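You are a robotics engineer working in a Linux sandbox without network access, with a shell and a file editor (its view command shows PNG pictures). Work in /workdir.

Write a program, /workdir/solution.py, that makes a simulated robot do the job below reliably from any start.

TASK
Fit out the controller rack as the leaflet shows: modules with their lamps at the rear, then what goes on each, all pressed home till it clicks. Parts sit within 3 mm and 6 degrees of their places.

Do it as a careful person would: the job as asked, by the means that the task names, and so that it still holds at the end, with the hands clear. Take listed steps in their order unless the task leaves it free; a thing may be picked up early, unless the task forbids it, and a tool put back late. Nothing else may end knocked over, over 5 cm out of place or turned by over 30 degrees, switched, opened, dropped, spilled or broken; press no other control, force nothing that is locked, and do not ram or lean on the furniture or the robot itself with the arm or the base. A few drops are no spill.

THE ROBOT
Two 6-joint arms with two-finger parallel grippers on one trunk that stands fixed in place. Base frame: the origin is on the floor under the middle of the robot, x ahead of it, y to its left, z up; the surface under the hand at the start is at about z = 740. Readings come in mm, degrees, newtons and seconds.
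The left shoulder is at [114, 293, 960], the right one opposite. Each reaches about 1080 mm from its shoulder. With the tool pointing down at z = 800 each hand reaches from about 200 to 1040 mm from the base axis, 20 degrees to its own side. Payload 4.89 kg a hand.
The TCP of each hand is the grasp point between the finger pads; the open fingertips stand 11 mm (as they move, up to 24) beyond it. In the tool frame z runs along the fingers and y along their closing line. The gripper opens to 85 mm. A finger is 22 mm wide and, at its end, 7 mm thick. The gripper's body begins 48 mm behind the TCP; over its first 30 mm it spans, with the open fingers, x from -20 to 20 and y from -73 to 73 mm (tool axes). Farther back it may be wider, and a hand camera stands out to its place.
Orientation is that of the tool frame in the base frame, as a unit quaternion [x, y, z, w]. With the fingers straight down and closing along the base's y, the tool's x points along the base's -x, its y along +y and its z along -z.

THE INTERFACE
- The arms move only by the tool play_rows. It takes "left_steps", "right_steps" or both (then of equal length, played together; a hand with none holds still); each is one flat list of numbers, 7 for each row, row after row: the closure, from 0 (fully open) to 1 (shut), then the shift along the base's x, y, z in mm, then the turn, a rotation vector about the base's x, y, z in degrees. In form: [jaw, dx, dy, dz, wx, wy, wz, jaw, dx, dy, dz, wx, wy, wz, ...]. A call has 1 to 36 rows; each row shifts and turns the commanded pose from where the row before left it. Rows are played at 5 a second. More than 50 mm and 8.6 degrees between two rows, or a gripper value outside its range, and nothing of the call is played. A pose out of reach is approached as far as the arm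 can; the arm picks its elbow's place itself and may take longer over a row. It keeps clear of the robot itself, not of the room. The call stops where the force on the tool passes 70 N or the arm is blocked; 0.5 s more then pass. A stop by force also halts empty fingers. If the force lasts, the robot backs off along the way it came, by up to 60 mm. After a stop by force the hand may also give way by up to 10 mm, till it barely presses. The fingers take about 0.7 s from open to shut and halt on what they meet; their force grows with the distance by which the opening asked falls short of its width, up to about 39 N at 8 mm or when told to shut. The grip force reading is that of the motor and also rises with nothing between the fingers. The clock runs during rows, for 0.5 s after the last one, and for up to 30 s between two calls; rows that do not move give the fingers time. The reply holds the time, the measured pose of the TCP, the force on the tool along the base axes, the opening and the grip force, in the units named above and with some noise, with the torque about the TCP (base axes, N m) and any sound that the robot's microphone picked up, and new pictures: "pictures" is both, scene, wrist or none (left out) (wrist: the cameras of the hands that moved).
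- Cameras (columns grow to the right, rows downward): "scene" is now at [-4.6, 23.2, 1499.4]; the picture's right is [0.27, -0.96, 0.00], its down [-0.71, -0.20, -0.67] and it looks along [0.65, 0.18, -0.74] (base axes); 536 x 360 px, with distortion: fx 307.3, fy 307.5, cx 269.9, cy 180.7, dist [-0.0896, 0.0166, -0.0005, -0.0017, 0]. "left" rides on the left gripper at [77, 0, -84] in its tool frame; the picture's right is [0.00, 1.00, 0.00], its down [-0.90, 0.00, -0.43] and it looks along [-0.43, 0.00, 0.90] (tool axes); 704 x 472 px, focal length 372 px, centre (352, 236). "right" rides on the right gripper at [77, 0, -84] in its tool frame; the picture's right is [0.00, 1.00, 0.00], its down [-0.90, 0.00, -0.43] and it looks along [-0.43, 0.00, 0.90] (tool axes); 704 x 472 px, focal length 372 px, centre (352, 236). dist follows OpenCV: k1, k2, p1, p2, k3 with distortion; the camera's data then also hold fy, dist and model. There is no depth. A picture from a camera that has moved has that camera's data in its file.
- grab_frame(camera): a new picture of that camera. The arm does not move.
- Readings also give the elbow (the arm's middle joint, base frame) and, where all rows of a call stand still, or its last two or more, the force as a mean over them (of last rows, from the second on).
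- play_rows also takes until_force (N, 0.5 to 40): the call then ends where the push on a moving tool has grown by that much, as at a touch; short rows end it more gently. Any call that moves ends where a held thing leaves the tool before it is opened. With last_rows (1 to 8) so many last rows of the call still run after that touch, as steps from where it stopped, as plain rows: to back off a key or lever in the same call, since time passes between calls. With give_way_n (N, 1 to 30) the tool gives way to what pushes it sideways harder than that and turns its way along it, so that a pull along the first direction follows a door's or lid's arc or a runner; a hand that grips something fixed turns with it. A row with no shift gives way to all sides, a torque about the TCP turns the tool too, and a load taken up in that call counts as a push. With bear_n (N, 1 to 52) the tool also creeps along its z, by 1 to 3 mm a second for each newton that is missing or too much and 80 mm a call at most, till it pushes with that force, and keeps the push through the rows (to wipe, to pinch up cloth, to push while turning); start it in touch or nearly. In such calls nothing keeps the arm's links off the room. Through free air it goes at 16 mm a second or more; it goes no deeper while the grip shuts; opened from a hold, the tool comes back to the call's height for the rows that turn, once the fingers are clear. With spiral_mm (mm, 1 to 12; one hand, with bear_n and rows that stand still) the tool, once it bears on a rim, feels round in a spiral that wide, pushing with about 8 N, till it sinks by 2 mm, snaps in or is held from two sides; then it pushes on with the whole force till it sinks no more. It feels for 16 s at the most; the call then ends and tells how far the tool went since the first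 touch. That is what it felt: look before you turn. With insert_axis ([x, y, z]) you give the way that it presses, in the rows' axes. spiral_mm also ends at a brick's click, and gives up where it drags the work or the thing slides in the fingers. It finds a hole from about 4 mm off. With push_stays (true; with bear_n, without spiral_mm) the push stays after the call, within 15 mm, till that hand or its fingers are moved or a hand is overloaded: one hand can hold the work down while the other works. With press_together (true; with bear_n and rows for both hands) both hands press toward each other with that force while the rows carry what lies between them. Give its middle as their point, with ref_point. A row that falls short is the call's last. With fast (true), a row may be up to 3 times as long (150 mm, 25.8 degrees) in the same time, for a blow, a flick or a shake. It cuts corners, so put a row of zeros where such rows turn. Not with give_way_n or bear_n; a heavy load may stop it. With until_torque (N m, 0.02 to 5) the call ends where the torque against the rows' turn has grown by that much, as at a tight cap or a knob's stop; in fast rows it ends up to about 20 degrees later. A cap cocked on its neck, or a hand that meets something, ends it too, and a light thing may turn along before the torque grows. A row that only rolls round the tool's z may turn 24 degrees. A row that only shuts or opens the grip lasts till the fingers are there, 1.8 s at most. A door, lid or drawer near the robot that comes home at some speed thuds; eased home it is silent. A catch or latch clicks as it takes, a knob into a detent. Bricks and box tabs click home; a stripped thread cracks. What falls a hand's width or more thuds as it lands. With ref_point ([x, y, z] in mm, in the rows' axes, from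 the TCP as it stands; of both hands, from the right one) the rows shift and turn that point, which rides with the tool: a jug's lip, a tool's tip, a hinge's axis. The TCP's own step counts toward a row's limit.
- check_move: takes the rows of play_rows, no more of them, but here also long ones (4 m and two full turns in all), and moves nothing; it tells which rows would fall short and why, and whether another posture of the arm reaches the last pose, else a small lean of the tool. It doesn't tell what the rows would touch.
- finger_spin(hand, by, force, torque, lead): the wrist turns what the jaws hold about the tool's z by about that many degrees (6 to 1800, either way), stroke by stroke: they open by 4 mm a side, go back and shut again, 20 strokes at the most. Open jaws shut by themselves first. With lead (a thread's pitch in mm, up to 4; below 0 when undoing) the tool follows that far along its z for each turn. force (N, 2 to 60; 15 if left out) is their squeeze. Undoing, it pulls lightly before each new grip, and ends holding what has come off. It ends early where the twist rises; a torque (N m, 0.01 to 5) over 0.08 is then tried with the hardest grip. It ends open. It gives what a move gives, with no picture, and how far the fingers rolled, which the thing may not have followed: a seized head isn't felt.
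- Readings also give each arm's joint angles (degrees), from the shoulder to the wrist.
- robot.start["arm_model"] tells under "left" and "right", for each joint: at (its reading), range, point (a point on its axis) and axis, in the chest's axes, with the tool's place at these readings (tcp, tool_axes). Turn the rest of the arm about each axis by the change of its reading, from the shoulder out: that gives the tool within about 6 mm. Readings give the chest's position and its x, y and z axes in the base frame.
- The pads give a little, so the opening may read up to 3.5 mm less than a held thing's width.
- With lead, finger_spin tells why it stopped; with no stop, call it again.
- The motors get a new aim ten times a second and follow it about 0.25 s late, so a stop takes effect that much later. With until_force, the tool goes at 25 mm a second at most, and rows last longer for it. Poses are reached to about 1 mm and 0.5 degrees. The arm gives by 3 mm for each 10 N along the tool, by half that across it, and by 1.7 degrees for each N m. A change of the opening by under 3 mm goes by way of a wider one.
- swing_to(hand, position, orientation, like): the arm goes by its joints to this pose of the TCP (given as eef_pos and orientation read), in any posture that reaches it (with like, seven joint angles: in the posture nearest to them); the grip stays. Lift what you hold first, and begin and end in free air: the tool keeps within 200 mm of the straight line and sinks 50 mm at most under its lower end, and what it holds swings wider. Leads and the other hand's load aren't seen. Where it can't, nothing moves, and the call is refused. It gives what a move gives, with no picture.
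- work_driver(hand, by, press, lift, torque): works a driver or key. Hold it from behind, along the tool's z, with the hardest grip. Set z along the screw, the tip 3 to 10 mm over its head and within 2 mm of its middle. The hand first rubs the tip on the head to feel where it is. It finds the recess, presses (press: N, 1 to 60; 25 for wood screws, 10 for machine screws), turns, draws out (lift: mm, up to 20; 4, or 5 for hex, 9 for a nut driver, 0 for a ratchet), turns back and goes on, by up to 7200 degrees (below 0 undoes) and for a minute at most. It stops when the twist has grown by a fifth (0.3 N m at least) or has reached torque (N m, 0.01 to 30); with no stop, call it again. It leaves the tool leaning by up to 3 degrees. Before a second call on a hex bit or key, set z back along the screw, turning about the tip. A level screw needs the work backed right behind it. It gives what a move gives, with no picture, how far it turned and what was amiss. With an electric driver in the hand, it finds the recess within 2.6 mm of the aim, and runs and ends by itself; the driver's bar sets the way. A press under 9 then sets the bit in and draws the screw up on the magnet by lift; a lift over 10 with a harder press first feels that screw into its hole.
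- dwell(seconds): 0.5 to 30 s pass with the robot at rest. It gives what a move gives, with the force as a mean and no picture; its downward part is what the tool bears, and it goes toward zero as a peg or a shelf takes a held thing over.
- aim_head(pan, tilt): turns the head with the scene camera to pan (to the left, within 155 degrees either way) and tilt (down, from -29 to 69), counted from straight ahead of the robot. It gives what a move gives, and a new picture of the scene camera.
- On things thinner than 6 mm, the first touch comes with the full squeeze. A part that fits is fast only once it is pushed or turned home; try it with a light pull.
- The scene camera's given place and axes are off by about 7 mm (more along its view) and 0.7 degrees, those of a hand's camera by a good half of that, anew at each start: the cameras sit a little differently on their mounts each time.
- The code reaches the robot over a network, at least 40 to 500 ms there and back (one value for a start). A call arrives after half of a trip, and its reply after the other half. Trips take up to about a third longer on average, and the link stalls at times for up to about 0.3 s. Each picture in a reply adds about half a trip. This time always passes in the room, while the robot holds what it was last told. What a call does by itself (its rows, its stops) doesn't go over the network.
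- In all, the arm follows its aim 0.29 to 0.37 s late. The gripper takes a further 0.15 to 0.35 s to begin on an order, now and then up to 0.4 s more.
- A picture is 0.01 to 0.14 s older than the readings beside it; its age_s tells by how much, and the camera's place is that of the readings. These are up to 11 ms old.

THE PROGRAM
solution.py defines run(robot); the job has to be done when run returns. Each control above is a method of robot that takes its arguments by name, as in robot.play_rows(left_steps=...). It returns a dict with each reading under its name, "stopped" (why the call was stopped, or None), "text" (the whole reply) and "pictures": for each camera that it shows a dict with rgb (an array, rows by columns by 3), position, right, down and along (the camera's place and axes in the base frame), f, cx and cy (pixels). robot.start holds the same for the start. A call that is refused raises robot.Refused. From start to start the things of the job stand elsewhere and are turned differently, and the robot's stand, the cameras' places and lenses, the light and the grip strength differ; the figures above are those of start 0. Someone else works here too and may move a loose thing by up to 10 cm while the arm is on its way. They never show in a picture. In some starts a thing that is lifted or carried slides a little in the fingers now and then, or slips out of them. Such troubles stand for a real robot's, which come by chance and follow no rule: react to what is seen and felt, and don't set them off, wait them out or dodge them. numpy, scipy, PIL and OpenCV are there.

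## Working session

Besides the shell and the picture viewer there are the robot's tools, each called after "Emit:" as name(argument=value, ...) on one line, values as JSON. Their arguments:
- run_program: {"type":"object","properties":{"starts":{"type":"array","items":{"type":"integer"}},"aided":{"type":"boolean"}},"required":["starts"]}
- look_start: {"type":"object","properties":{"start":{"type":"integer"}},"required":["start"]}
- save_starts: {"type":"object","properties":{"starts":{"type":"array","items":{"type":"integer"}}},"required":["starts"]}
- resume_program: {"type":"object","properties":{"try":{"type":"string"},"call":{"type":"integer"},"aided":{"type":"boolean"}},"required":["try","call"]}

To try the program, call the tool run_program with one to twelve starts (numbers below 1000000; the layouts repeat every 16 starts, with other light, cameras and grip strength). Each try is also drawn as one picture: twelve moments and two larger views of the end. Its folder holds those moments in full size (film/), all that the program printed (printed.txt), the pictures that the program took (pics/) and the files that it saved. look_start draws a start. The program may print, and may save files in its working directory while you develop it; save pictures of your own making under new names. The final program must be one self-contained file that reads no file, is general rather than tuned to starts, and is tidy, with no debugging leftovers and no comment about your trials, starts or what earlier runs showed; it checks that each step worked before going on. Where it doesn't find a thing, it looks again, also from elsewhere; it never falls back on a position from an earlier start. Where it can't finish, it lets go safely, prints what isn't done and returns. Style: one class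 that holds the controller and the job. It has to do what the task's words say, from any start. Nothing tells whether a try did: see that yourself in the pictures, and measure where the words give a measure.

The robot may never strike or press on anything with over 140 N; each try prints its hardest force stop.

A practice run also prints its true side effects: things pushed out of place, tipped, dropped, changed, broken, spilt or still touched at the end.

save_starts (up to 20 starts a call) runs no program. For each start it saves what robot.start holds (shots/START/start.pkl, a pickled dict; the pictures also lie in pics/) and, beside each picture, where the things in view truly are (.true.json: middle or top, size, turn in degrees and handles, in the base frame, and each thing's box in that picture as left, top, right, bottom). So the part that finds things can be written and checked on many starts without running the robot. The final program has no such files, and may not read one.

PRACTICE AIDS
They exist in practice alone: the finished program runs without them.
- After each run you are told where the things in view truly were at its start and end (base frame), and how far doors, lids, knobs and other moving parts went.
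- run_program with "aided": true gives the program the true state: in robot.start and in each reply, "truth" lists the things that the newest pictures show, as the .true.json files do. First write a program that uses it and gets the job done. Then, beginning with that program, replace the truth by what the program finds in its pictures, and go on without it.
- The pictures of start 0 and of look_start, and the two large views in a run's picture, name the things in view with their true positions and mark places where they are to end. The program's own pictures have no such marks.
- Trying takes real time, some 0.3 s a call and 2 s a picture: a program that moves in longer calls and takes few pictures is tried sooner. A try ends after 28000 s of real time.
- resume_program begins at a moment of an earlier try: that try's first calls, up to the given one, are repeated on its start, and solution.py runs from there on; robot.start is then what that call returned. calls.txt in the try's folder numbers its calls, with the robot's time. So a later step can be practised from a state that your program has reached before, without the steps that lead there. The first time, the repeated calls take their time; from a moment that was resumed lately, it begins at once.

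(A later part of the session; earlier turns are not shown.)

```bash
cd /workdir && ls && wc -l src/*.py && cat build.sh && cat src/10_head.py src/20_geo.py
```

```text
__pycache__
build.sh
pics
runs
shots
solution.py
src
start0
w
   62 src/10_head.py
  180 src/20_geo.py
   99 src/30_see.py
  222 src/32_fit.py
   17 src/38_class.py
  163 src/40_motion.py
  248 src/50_find.py
  170 src/60_look.py
  137 src/70_plan.py
  263 src/80_act.py
  100 src/99_dev.py
 1661 total
#!/bin/bash
cd /workdir
cat src/[1-8]*.py > w/core.py
if [ "$1" = final ]; then cp w/core.py solution.py; else cat w/core.py src/99_dev.py > solution.py; fi
python -m py_compile solution.py && wc -l solution.py
"""Fits out the controller rack as its leaflet shows.

Lengths are in mm, angles in degrees, forces in N. A pose is a 4 x 4 matrix, in the base frame unless said otherwise.
A part's frame has x across its width, y toward its rear and z up, with the origin in the middle of its body.
"""
from itertools import combinations, permutations, product
from types import SimpleNamespace as Record

import cv2
import numpy as np
from scipy import ndimage
from scipy.optimize import least_squares
from scipy.spatial import cKDTree
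from scipy.spatial.transform import Rotation

X, Y, Z = np.eye(3)
DOWN = np.diag([-1.0, 1.0, -1.0])
SIDE = {"left": 1, "right": -1}

# The arm and its gripper.
UPPER_ARM, FOREARM, WRIST_OFFSET, WRIST_LINK, WRIST_TO_TCP = 425, 392, 134, 100, 242
FULL_OPENING, APPROACH, GIVE_PER_NEWTON = 85, 48, 0.55
CAMERA_SLANT = 25.5
CAMERA_PLACE = np.array([77.0, 0.0, -84.5])
CAMERA_AXES = np.array([[0, -0.9025, -0.4307], [1, 0, 0], [0, -0.4307, 0.9025]])

# Colours, each a stretch of (log(red / green), log(blue / green)) with its spread, once the bench top is BENCH_RGB.
BENCH_RGB = np.float32([92, 120, 118])
HUES = {"bench": ((-0.265, -0.03), (-0.235, -0.01), 0.035), "board": ((0.1, -0.24), (0.15, -0.33), 0.05),
        "grey": ((-0.11, 0.11), (0.03, -0.05), 0.06), "blue": ((-0.35, 0.44), (-1.6, 1.05), 0.12),
        "yellow": ((0.04, -0.65), (0.1, -1.3), 0.1), "orange": ((0.45, -0.55), (0.6, -1.0), 0.1),
        "red": ((0.42, 0.0), (0.95, -0.05), 0.12), "green": ((-0.45, -0.21), (-0.8, -0.38), 0.07),
        "lamp": ((-0.33, -0.48), (-0.55, -0.85), 0.08)}

# The rack's frame lies on the bench under its middle, x along the row of slots, y toward the rear.
SLOTS = (-87.0, -32.2, 11.6, 40.4, 69.2, 98.0)
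SLOT_FLOOR, SLOT_DEPTH, SOCKET_DEPTH, SOCKET_Y = 24, 8, 6, -4
PADS, PAD_AREA = np.array([[x, 13, SLOT_FLOOR] for x in SLOTS]), 12 * 22

# The leaflet's list, slot by slot: name, colour and size of the module, then of what goes on it.
LEAFLET = [(("power module", "grey", (44, 56, 62)), ("power connector", "orange", (14, 24, 22))),
           (("processor module", "grey", (52, 56, 62)), ("memory cartridge", "blue", (22, 10, 22))),
           (("input module", "yellow", (22, 56, 62)), ("terminal block", "green", (12, 34, 22))),
           (("output module", "red", (22, 56, 62)), ("terminal block", "green", (12, 34, 22))),
           (("analogue module", "blue", (22, 56, 62)), ("terminal block", "green", (12, 34, 22))),
           (("counter module", "grey", (22, 56, 62)), ("terminal block", "green", (12, 34, 22)))]
FITTING_ORDER = (2, 3, 4, 5, 1, 0)

BENCH_LEVEL, BOARD_HEIGHT, PART_HEIGHT = 740, 8, 80
LAMP_Y, MOST_TRIES = 22.5, 12

# Views of the rack's pads: mm to the left of its middle, distance, heading, slant.
RACK_VIEWS = [(-110, 290, 0, 0), (0, 230, -75, 26), (0, 230, 0, 38), (0, 190, 0, 13), (0, 230, 75, 26), (110, 290, 0, 0)]
# Views of the bench: mm ahead of the rack and to its left, heading, slant.
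PARTS_SIDE = [(-120, 130, 0, 13), (40, 130, 0, 13), (150, 230, -30, 26), (200, 450, 10, 26), (40, 370, 0, 0),
              (30, 560, 40, 26), (-130, 540, 40, 13), (-130, 340, 0, 0)]
OTHER_SIDE = [(0, 0, 0, 50), (0, 0, -90, 38), (-150, -100, 0, 13), (-100, -300, -30, 13), (120, -250, -30, 26),
              (330, 560, 10, 38)]

CORNERS = np.array(list(product((-1.0, 1.0), repeat=3)))
EDGES = np.array([pair for pair in combinations(range(8), 2) if pair[0] ^ pair[1] in (1, 2, 4)])
QUARTER_TURNS = np.round(Rotation.create_group("O").as_matrix())


def turn(axis, degrees):
    """Rotation matrices about an axis, for one angle or many."""
    return Rotation.from_rotvec(np.multiply.outer(degrees, axis), degrees=True).as_matrix()


def pose(place=(0, 0, 0), axes=np.eye(3)):
    place, axes = np.asarray(place, float), np.asarray(axes, float)
    result = np.zeros(np.broadcast_shapes(place.shape[:-1], axes.shape[:-2]) + (4, 4))
    result[..., :3, :3], result[..., :3, 3], result[..., 3, 3] = axes, place, 1
    return result


def inverse(poses):
    axes = np.swapaxes(poses[..., :3, :3], -1, -2)
    return pose(-(axes @ poses[..., :3, 3:])[..., 0], axes)


def apply(poses, points):
    """Points (n, 3) of the posed frame or frames, in the outer frame."""
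    return np.asarray(points, float) @ np.swapaxes(poses[..., :3, :3], -1, -2) + poses[..., None, :3, 3]


def nudged(start, change):
    """The pose shifted by change[:3] and turned about its own origin by the rotation vector change[3:]."""
    change = np.asarray(change, float)
    spin = Rotation.from_rotvec(change[..., 3:].reshape(-1, 3), degrees=True).as_matrix()
    return pose(start[..., :3, 3] + change[..., :3], spin.reshape(change.shape[:-1] + (3, 3)) @ start[..., :3, :3])


def difference(start, end):
    """The change that nudges start into end."""
    spin = Rotation.from_matrix(end[..., :3, :3] @ np.swapaxes(start[..., :3, :3], -1, -2))
    return np.concatenate([end[..., :3, 3] - start[..., :3, 3], spin.as_rotvec(degrees=True)], -1)


def length(vectors):
    return np.linalg.norm(vectors, axis=-1)


def unit(vectors):
    return vectors / np.maximum(length(vectors), 1e-9)[..., None]


def angle_to(vectors, direction):
    return np.degrees(np.arccos(np.clip(vectors @ direction, -1, 1)))


def wrapped(degrees):
    return (degrees + 180) % 360 - 180


def block(low, high, frame=np.eye(4)):
    """A box as (pose, half sizes), from two opposite corners in the given frame."""
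    low, high = np.asarray(low, float), np.asarray(high, float)
    return frame @ pose((low + high) / 2), np.abs(high - low) / 2


def placed(boxes, frame):
    return [(frame @ own, half) for own, half in boxes]


def grown(boxes, margin):
    return [(frame, half + margin) for frame, half in boxes]


def stacked(boxes):
    return np.array([box[0] for box in boxes]), np.array([box[1] for box in boxes])


def point_gaps(points, boxes):
    """Signed distances from points (..., 3) to each of m boxes, as (..., m)."""
    frames, halves = stacked(boxes)
    into = inverse(frames)[:, :3].reshape(-1, 4)
    out = np.abs(points @ into[:, :3].T + into[:, 3]).reshape(*points.shape[:-1], len(boxes), 3) - halves
    return length(np.maximum(out, 0)) + np.minimum(out.max(-1), 0)


def pair_gaps(first, first_half, second, second_half, enough):
    """The widest gap along any separating axis, for n pairs of boxes; below zero where they overlap."""
    relative = inverse(first) @ second
    axes, offset = relative[:, :3, :3], relative[:, :3, 3]

    def widest(tests, which):
        reach = np.abs(tests) @ first_half[:, None] + np.abs(tests @ axes[which]) @ second_half[which, :, None]
        return (np.abs(tests @ offset[which, :, None]) - reach)[..., 0].max(1)

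    own, other = np.broadcast_to(np.eye(3), axes.shape), np.swapaxes(axes, 1, 2)
    gaps = widest(np.concatenate([own, other], 1), slice(None))
    close = np.nonzero((gaps < enough) & (gaps > -15))[0]
    crossed = np.cross(own[close, :, None], other[close, None]).reshape(-1, 9, 3)
    gaps[close] = np.maximum(gaps[close], widest(np.where(length(crossed)[..., None] > 1e-3, unit(crossed), X), close))
    return gaps


def box_gaps(frames, riders, boxes, enough=15.0, hopeless=-np.inf):
    """For each frame, the least gap (up to enough) between the boxes that ride on it and the standing boxes."""
    gaps = np.full(len(frames), enough)
    for rider, half in riders:
        live = np.nonzero(gaps > hopeless)[0]
        if len(live) and boxes:
            posed = frames[live] @ rider
            middle = posed[:, :3, 3].mean(0)
            reach = length(posed[:, :3, 3] - middle).max() + length(half) + enough
            near = [box for box, gap in zip(boxes, point_gaps(middle, boxes)) if gap < reach] or boxes[:1]
            places, halves = stacked(near)
            which, box = np.nonzero(point_gaps(posed[:, :3, 3], near) < length(half) + enough)
            np.minimum.at(gaps, live[which], pair_gaps(posed[which], half, places[box], halves[box], enough))
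    return gaps


def hidden(eye, points, boxes):
    """Which of the points lie behind one of the boxes, seen from eye."""
    if not boxes:
        return np.zeros(len(points), bool)
    frames, halves = stacked(boxes)
    into = inverse(frames)
    start = apply(into, [eye])
    ray = apply(into, points) - start
    ray = np.where(np.abs(ray) < 1e-9, 1e-9, ray)
    one, two = (-halves[:, None] - start) / ray, (halves[:, None] - start) / ray
    enter, leave = np.minimum(one, two).max(-1), np.maximum(one, two).min(-1)
    return ((enter < leave) & (leave > 0) & (enter < 1)).any(0)


def tip_reach(opening):
    """How far the fingertips stand beyond the TCP; they swing on 57.5 mm links."""
    return np.sqrt(57.5 ** 2 - (opening / 2 - 5.5) ** 2) - 33


def finger_boxes(opening):
    tip, inner = tip_reach(opening), opening / 2
    return [block((-half, side * near, top), (half, side * far, bottom)) for side in (-1, 1)
            for half, near, far, top, bottom in [(11, inner, inner + 7, tip - 38, tip),
                                                 (9, inner + 7, inner + 13.5, tip - 38, tip - 6),
                                                 (18, inner, inner + 21, tip - 50, tip - 35),
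                                                 (15, inner + 15, inner + 32, tip - 62, tip - 42),
                                                 (20, inner * 0.55, inner + 15, -60, tip - 50)]]


def gripper_boxes(opening):
    """The gripper with its camera, in the tool frame; all but the fingers with a margin."""
    body = [block((-22, -43, -102), (22, 43, -47)), block((-17, -74, -98), (17, 74, -52)),
            block((-41, -41, -165), (41, 41, -97)), block((-59, -21, -123), (-28, 21, -77)),
            block((36, -9, -128), (70, 9, -100)), block((59, -18, -119), (103, 18, -78))]
    return finger_boxes(opening) + body


def swept_boxes(opening):
    """The room that the open gripper takes on its last stretch toward a part."""
    return [(pose(-APPROACH / 2 * Z) @ frame, half + APPROACH / 2 * Z) for frame, half in gripper_boxes(opening)]


def pick_first(rows, most):
    """The indices of the first few among each set of equal rows."""
    kinds = np.unique(rows, axis=0, return_inverse=True)[1].ravel()
    return np.concatenate([np.nonzero(kinds == kind)[0][:most] for kind in range(kinds.max() + 1)])


def lean_and_yaw(axes):
    """Splits tool axes into a lean from straight down (a rotation vector) and a yaw."""
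    lean = unit(np.cross(-Z, axes[:, 2])) * angle_to(axes[:, 2], -Z)
    flat = Rotation.from_rotvec(lean, degrees=True).as_matrix().T @ axes @ DOWN
    return lean, np.degrees(np.arctan2(flat[1, 0], flat[0, 0]))


def tool_axes(lean, yaw):
    return Rotation.from_rotvec(lean, degrees=True).as_matrix() @ turn(Z, yaw) @ DOWN


# The ways that a box can rest: upright, on each of its four sides, upside down.
STANCES = np.array([np.eye(3), turn(X, 90), turn(X, -90), turn(Y, 90), turn(Y, -90), turn(X, 180)])

# The fixtures, as boxes in their own frames. The rack: its plate, its body, the rim of its slots and its earth block.
RACK = [block((-135, -65, 0), (135, 65, 4)), block((-115, -40, 0), (115, 40, SLOT_FLOOR)),
        block((-112.5, -31.5, 0), (112.5, 31.5, SLOT_FLOOR + SLOT_DEPTH)), block((-118, -59, 0), (-90, -45, 18))]
BOARD = block((-175, -90, 0), (175, 90, BOARD_HEIGHT))
LEAFLET_SHEET = block((-210, 0, 0), (210, 3, 306), pose(axes=turn(X, -30)))
LEAFLET_STAND = [LEAFLET_SHEET, block((-210, 0, 0), (210, 195, 4))]
```

```bash
cd /workdir && cat src/30_see.py src/32_fit.py
```

```text
def hue_table():
    """The nearest of the HUES for each cell of a grid over log(red / green) and log(blue / green)."""
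    cells = (np.stack(np.mgrid[:400, :400], -1) - 199.5) / 100
    distances = []
    for start, end, spread in HUES.values():
        way = np.subtract(end, start)
        share = np.clip((cells - start) @ way / (way @ way), 0, 1)
        distances.append(length(cells - start - share[..., None] * way) / spread)
    return np.argmin(distances, 0).astype(np.uint8)


def tones(rgb):
    logs = np.log(rgb + 7)
    return logs[..., ::2] - logs[..., 1:2]


def bench_colour(rgb):
    """The bench top's colour in a picture, or None if too little of it shows."""
    bench = (length(tones(rgb) - HUES["bench"][0]) < 0.11) & (rgb[..., 1] > 45)
    return np.median(rgb[bench], 0) if bench.mean() > 0.12 else None


def colour_labels(rgb, table):
    """Each pixel's index in HUES. What is nearly black counts as grey, though it may mirror the bench or the board."""
    cells, names = np.clip(tones(rgb) * 100 + 200, 0, 399).astype(int), list(HUES)
    labels = table[cells[..., 0], cells[..., 1]]
    labels[(labels <= names.index("board")) & (rgb.sum(2) < 135)] = names.index("grey")
    return labels


def labelled(view, *names):
    return np.isin(view.labels, [list(HUES).index(name) for name in names])


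def project(view, points):
    local = (points - view.frame[:3, 3]) @ view.frame[:3, :3]
    return local[..., :2] / np.maximum(local[..., 2:], 5) * view.focal + view.centre


def on_level(view, pixels, height):
    """Where the rays through the pixels meet a level plane."""
    rays = np.insert((pixels - view.centre) / view.focal, 2, 1, -1) @ view.frame[:3, :3].T
    return view.frame[:3, 3] + rays * ((height - view.frame[2, 3]) / np.minimum(rays[..., 2:], -1e-3))


def sample(image, pixels, border=cv2.BORDER_CONSTANT):
    """The image's values at pixels (..., 2); zero beyond its border unless that is replicated."""
    flat = np.clip(pixels, -2e4, 2e4).reshape(-1, 2).astype(np.float32)
    rows = np.resize(flat, (len(flat) // 256 + 1, 256, 2))
    values = cv2.remap(image.astype(np.float32, copy=False), rows, None, cv2.INTER_LINEAR, borderMode=border)
    return values.reshape(-1, *image.shape[2:])[:len(flat)].reshape(pixels.shape[:-1] + image.shape[2:])


def covered(view, boxes, margin=0.0):
    """The pixels that the boxes cover."""
    mask = np.zeros(view.labels.shape, np.uint8)
    for frame, half in boxes:
        outline = np.clip(project(view, apply(frame, CORNERS * (half + margin))), -2e4, 2e4)
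        cv2.fillConvexPoly(mask, cv2.convexHull(np.round(outline).astype(np.int32)), 1)
    return mask > 0


def pad_places(view, height):
    """The middles of all blobs that might be the rack's contact pads, as pixels and on the pads' level."""
    gold = cv2.morphologyEx(labelled(view, "board", "yellow", "lamp", "green").astype(np.uint8), cv2.MORPH_CLOSE, None)
    count, blobs, stats, middles = cv2.connectedComponentsWithStats(gold)
    strength, pixels = -tones(view.rgb)[..., 1], []
    for blob in range(1, count):
        left, top, wide, high, area = stats[blob]
        ray = on_level(view, middles[blob], height) - view.frame[:3, 3]
        window = np.s_[max(top - 4, 0):top + high + 4, max(left - 4, 0):left + wide + 4]
        size = area * (ray @ view.frame[:3, 2]) ** 3 / -ray[2] / view.focal ** 2
        whole = blobs[window].shape == (high + 8, wide + 8) and not view.blind[window].any()
        if whole and 0.3 < size / PAD_AREA < 1.5:
            near = cv2.dilate((blobs[window] == blob).astype(np.uint8), None, iterations=3)
            low, full = np.median(strength[window][near == 0]), np.median(strength[window][blobs[window] == blob])
            moments = cv2.moments(np.clip((strength[window] - low) / (full - low) * 2 - 0.3, 0, 1) * near)
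            pixels.append(np.array([moments["m10"], moments["m01"]]) / max(moments["m00"], 1e-6) + (left - 4, top - 4))
    pixels = np.reshape(pixels, (-1, 2))
    return pixels, on_level(view, pixels, height)


def rack_in(view, level):
    """The rack's frame from the pattern of its contact pads, with the pads met and their pixels; None if not seen."""
    pixels, places = pad_places(view, level + PADS[0, 2])
    best, least = None, np.inf
    for (one, two), (first, last) in product(permutations(range(len(places)), 2), [(0, 5), (0, 4), (1, 5)]):
        way = (places[two] - places[one]) / (PADS[last, 0] - PADS[first, 0])
        if abs(length(way) - 1) < 0.13:
            expected = places[one] + np.outer(PADS[:, 0] - PADS[first, 0], way)
            gaps = length(expected[:, None] - places)
            met, misfit = gaps.min(1) < 2.5, np.minimum(gaps.min(1), 2.5).sum()
            if met.sum() >= 5 and misfit < least:
                axes = turn(Z, np.degrees(np.arctan2(way[1], way[0])))
                best, least = Record(rack=pose(expected.mean(0) - axes @ PADS.mean(0), axes), pads=PADS[met],
                                     pixels=pixels[gaps.argmin(1)[met]]), misfit
    return best


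def make_part(name, hue, size, seat, socket=None, module=None):
    """A part with its boxes, its seat in the rack's frame and the marks that tell which way round it is.

    A mark is a cue, a face's normal, and three rows of points on that face: the cue is strong only on the first.
    """
    half, is_module = np.array(size) / 2, socket is not None
    boxes = [(np.eye(4), half)]
    if is_module:
        rim = np.array([socket[0] / 2 + 2.8, socket[1] / 2 + 2.8, SOCKET_DEPTH / 2])
        boxes.append((pose([0, SOCKET_Y, half[2] + rim[2]]), rim))
        lamps = np.array([[[x, y, half[2]] for x in (-5, 0, 5)] for y in (LAMP_Y, 12, -LAMP_Y)])
        label = np.array([[[x, -half[1], z + up] for x in (-5, -2, 2, 5) for up in (-2, 0, 2)] for z in (19.5, -20, -23)])
        marks = [("lamp", Z, lamps), ("print", -Y, label)]
    elif name == "memory cartridge":
        ribs = np.array([[[x, half[1], z * side] for x in (-5, -2, 2, 5) for z in (2, 3.5, 5, 6.5)] for side in (1, -1, -1)])
        marks = [("grain", side * Y, ribs * (1, side, 1)) for side in (-1, 1)]
    else:
        wires = (-5, 5) if name == "power connector" else np.arange(-12.5, 13, 5)
        holes = np.array([[[half[0], y, z] for y in wires] for z in (2.2, -2.4, 6.8)])
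        marks = [("dark", side * X, holes * (side, 1, 1)) for side in (-1, 1)]
    alike = QUARTER_TURNS[length(np.abs(QUARTER_TURNS) @ half - half) < (8 if is_module else 2)]
    return Record(name=name, hue=hue, half=half, is_module=is_module, boxes=boxes, marks=marks, alike=pose(axes=alike),
                  seat=pose(seat), depth=SLOT_DEPTH if is_module else SOCKET_DEPTH, module=module,
                  grasps=grasps_of(half, is_module), frame=None, oriented=False, held=False, given_up=False,
                  seated=False, clicked=False, offset=np.zeros(3), tries=0, presses=0, bias=np.zeros((3, 3)))


def parts_of_leaflet():
    """All parts in the order of fitting."""
    modules = [make_part(*module, (x, 0, SLOT_FLOOR + module[2][2] / 2), top[2])
               for x, (module, top) in zip(SLOTS, LEAFLET)]
    tops = [make_part(*top, module.seat[:3, 3] + (0, SOCKET_Y, module.half[2] + top[2][2] / 2), module=module)
            for module, (_, top) in zip(modules, LEAFLET)]
    return modules + [tops[slot] for slot in FITTING_ORDER]


def grasps_of(half, is_module):
    """Ways to hold a box: tool poses in its frame, the axis and width gripped, and a cost for a poor hold."""
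    pad = np.array([[x, 0, -z] for x in np.arange(-10.5, 11) for z in np.arange(0.5, 38)])
    good_area, offsets, step = (620, (-12, 0, 12), 7.5) if is_module else (260, range(-8, 9, 2), 1.5)
    grasps = []
    for axis, side, angle in product(range(3), (-1, 1), range(0, 360, 15)):
        closing = side * np.eye(3)[axis]
        along = turn(closing, angle) @ (Y if axis == 2 else -Z)
        axes, extent = np.column_stack([np.cross(closing, along), closing, along]), np.abs(along) @ half
        socket = SOCKET_DEPTH * (is_module and axis == 2)
        width = 2 * half[axis] + socket
        for offset, bite in product(offsets, np.arange(7, min(1.6 * extent, 38), step)):
            tip = axes @ (offset, 0, bite - extent)
            touch = tip + pad @ axes.T
            touch = touch[(np.abs(touch) < half).all(1)]
            if len(touch) > 0.22 * good_area:
                cost = max(good_area / len(touch), 1) + length(touch.mean(0)) / length(half) + abs(offset) / 40
                grasps.append((pose(tip - tip_reach(width) * along + socket / 2 * Z, axes), axis, width, cost))
    return Record(**dict(zip(("tools", "axes", "widths", "costs"), map(np.array, zip(*grasps)))))


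def sunk(frames, half, level):
    """How far the lowest corner of a box at these frames lies under the level."""
    return level - frames[..., 2, 3] + np.abs(frames[..., 2, :3]) @ half


def running_sums(weights):
    """Running sums along the rows of a weight picture and of its magnitude, for outline_sums."""
    sums = np.cumsum(np.dstack([weights, np.abs(weights)]), 1, dtype=np.float32)
    sums[[0, -1]] = 0
    return sums


def outline_sums(view, sums, frames, half, count=18):
    """The sums of the weights and of their magnitudes within the outline of a box at each frame, as (n, 2)."""
    corners = project(view, apply(frames, CORNERS * half)).astype(np.float32)
    top, height = corners[..., 1].min(1)[:, None], np.ptp(corners[..., 1], axis=1)[:, None]
    rows = top + height * np.linspace(0.5 / count, 1 - 0.5 / count, count, dtype=np.float32)
    start = corners[:, EDGES[:, 0], None]
    way = corners[:, EDGES[:, 1], None] - start
    share = (rows[:, None] - start[..., 1]) / (way[..., 1] + 1e-4)
    crosses, columns = np.abs(share - 0.5) <= 0.5001, start[..., 0] + share * way[..., 0] - 0.5
    left, right = (sample(sums, np.stack([ends, rows], -1), cv2.BORDER_REPLICATE)
                   for ends in (np.where(crosses, columns, 1e6).min(1), np.where(crosses, columns, -1e6).max(1)))
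    return (right - left).mean(1) * height


def climb(score, frames, spread, rounds, tries=20, floor=None):
    """Improves each of the frames by random nudges that shrink from round to round; the best come first."""
    random, values = np.random.default_rng(0), score(frames)
    for scale in np.geomspace(1, 0.12, rounds):
        changes = random.normal(size=(len(frames), tries, 6)) * spread * scale
        trials = nudged(frames[:, None], changes * (random.random(changes.shape) < 0.6))
        if floor is not None:
            trials[..., 2, 3] += np.maximum(sunk(trials, *floor), 0)
        trials = np.concatenate([frames[:, None], trials], 1)
        scores = np.column_stack([values, score(trials[:, 1:].reshape(-1, 4, 4)).reshape(-1, tries)])
        frames, values = trials[np.arange(len(trials)), scores.argmax(1)], scores.max(1)
    return frames[np.argsort(-values)]


def mark_evidence(part, frames, views, screens):
    """How clearly the part's marks show where each of the frames has them: about 1 if so, 0 or less if not."""
    (total, weight), screens = np.zeros((2, len(frames))), grown(screens, 2)
    for view, (cue, normal, rows) in product(views, part.marks):
        points, eye = apply(frames, rows.reshape(-1, 3)), view.frame[:3, 3]
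        sight, pixels = eye - points.mean(1), project(view, points).reshape(len(frames), 3, -1, 2)
        clear = (sample(~view.blind, pixels) > 0.99) & ~hidden(eye, points.reshape(-1, 3), screens).reshape(pixels.shape[:-1])
        values, clear = sample(view.cues[cue], pixels), clear.all(1)
        facing = (unit(sight) * (frames[:, :3, :3] @ normal)).sum(1)
        worth = np.clip(facing - 0.2, 0, 0.6) * (view.focal / length(sight)) ** 2
        if cue in ("grain", "print"):
            worth *= facing * view.focal / length(sight) > 0.75
        total += worth * ((values[:, 0] - values[:, 1:].mean(1)) * clear).mean(1)
        weight += worth * clear.mean(1)
    return total / (weight + 0.1)


def edge_points(boxes):
    """Points along the edges of boxes, with each edge's direction and the normals of its two faces."""
    points, ways, normals = [], [], []
    for (own, half), (one, two) in product(boxes, CORNERS[EDGES]):
        count = int(np.clip(length((two - one) * half) / 3, 1, 12))
        shares = (np.arange(count) + 0.8) / (count + 0.6)
        points.append(apply(own, (one + np.outer(shares, two - one)) * (half - 0.15)))
        ways += [own[:3, :3] @ (two - one) / 2] * count
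        normals += [np.diag(one)[one == two] @ own[:3, :3].T] * count
    return np.concatenate(points), np.array(ways), np.array(normals)


def edge_matches(view, edges, frame, screens, reach):
    """Pairs the edge points in sight with the strongest steps of colour across them, within about reach mm."""
    points, ways, normals = edges
    posed, eye = apply(frame, points), view.frame[:3, 3]
    sight = unit(eye - posed)
    facing = np.einsum("nfi,ni->nf", normals @ frame[:3, :3].T, sight)
    pixels = project(view, posed)
    along = project(view, posed + ways @ frame[:3, :3].T) - pixels
    across, scale = unit(along)[:, ::-1] * (1, -1), view.focal / length(eye - frame[:3, 3])
    steps = np.arange(-1.6, 1.61, 0.1) * max(reach * scale, 1.5)
    lines = pixels[:, None] + steps[:, None] * across[:, None]
    seen = (facing.max(1) > 0.15) & (length(along) > 0.3 * scale) & (sample(~view.blind, lines).min(1) > 0.99)
    seen &= ~hidden(eye, posed + sight, screens)
    lines, across = lines[seen], across[seen]
    rise = length(sample(view.keen, lines + 0.7 * across[:, None]) - sample(view.keen, lines - 0.7 * across[:, None]))
    peaks = (rise[:, 1:-1] >= rise[:, :-2]) & (rise[:, 1:-1] >= rise[:, 2:])
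    merit = peaks * np.sqrt(rise[:, 1:-1]) * np.exp(-2 * (steps[1:-1] / steps[-1]) ** 2)
    index, best = np.arange(len(rise)), merit.argmax(1) + 1
    before, peak, after = (rise[index, best + shift] for shift in (-1, 0, 1))
    offset = steps[best] + (steps[1] - steps[0]) * np.clip((after - before) / (4 * peak - 2 * (before + after) + 1e-6), -1, 1)
    return Record(view=view, points=points[seen], across=across, scale=scale, outline=facing[seen].min(1) < 0,
                  targets=pixels[seen] + offset[:, None] * across, weights=np.clip(peak / 14, 0, 1) * peaks.any(1))


def snapped(boxes, frame, views, screens, freedom=(4, 4, 4, 8, 8, 8), reaches=(3, 2, 1.2, 1.2)):
    """Fits the boxes' edges to the pictures, nudging the frame about as far as freedom allows along its own axes.

    Also gives the share of the outline that lies on a step of colour.
    """
    edges, change = edge_points(boxes), np.zeros(6)

    def moved(trial):
        return frame @ nudged(np.eye(4), trial * freedom)

    def offsets(trial):
        fitted = moved(trial)
        return [((project(match.view, apply(fitted, match.points)) - match.targets) * match.across).sum(1)
                for match in matches]

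    for reach in reaches:
        at = moved(change)
        matches = [edge_matches(view, edges, at, screens + placed(boxes, at), reach) for view in views]
        weights = np.concatenate([match.weights for match in matches])
        pixel = np.concatenate([np.full(len(match.weights), max(0.5, 0.3 * match.scale)) for match in matches])
        change = least_squares(lambda trial: np.concatenate([np.concatenate(offsets(trial)) * weights / pixel, trial]),
                               change, loss="cauchy", f_scale=reach / 1.2, max_nfev=12).x
    met = (np.abs(np.concatenate(offsets(change))) < 2 * pixel) & (weights > 0.3)
    outline = np.concatenate([match.outline for match in matches])
    return moved(change), met[outline].sum() / (outline.sum() + 3)


def face_points(boxes, eye, step):
    """Points on the faces of the boxes that show from eye, and a little beyond their edges."""
    points = []
    for (own, half), axis, side in product(boxes, range(3), (-1, 1)):
        spans = [[side * size] if index == axis else np.arange(-size - 1.2, size + 1.2, step)
                 for index, size in enumerate(half)]
        face = apply(own, np.stack(np.meshgrid(*spans), -1).reshape(-1, 3))
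        points.append(face[unit(eye - face) @ own[:3, axis] * side > 0.1])
    points = np.concatenate(points)
    return points[~hidden(eye, points + 0.5 * unit(eye - points), boxes)]


def slid(part, grip, before, after):
    """The part's frame in the tool's, from how it has moved between two views of the hand's camera, and the match.

    A part may slide between the pads and turn about their axis; mostly it slides the way that its weight pulls.
    """
    eye = inverse(before.tool @ grip) @ before.frame
    points = face_points(part.boxes, eye[:3, 3], 1.1 if part.is_module else 0.6)
    points = points[sample(~before.blind, project(before, apply(before.tool @ grip, points))) > 0.99]
    pull = unit(-(before.tool[2, :3] + after.tool[2, :3]) * (1, 0, 1))

    def steps_in(view):
        return np.dstack([np.sqrt(length(np.gradient(view.keen, axis=axis)) + 1) for axis in (0, 1)])

    def pattern(view, steps, frames):
        values = sample(steps, project(view, apply(view.tool @ frames, points))).reshape(len(frames), -1)
        return unit(values - values.mean(1, keepdims=True))

    def match(frames):
        return pattern(after, now, frames) @ then

    def score(frames):
        change = difference(grip, frames)
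        down = np.maximum(change[:, :3] @ pull, 0)
        odd = length(change[:, :3] - np.outer(down, pull)) / 1.5 + length(change[:, 3:]) / 3
        return match(frames) - 0.02 * odd - 0.001 * down

    now, then = steps_in(after), pattern(before, steps_in(before), grip[None])[0]
    ways = np.concatenate([np.outer(np.arange(-8, 17, 0.8), pull), np.outer(np.arange(-6, 7), np.cross(Y, pull))])
    starts = pose(ways) @ grip
    best = climb(score, starts[np.argsort(-score(starts))[:3]], (1.5, 0, 1.5, 0, 3, 0), 12)[0]
    return best, match(best[None])[0]
```

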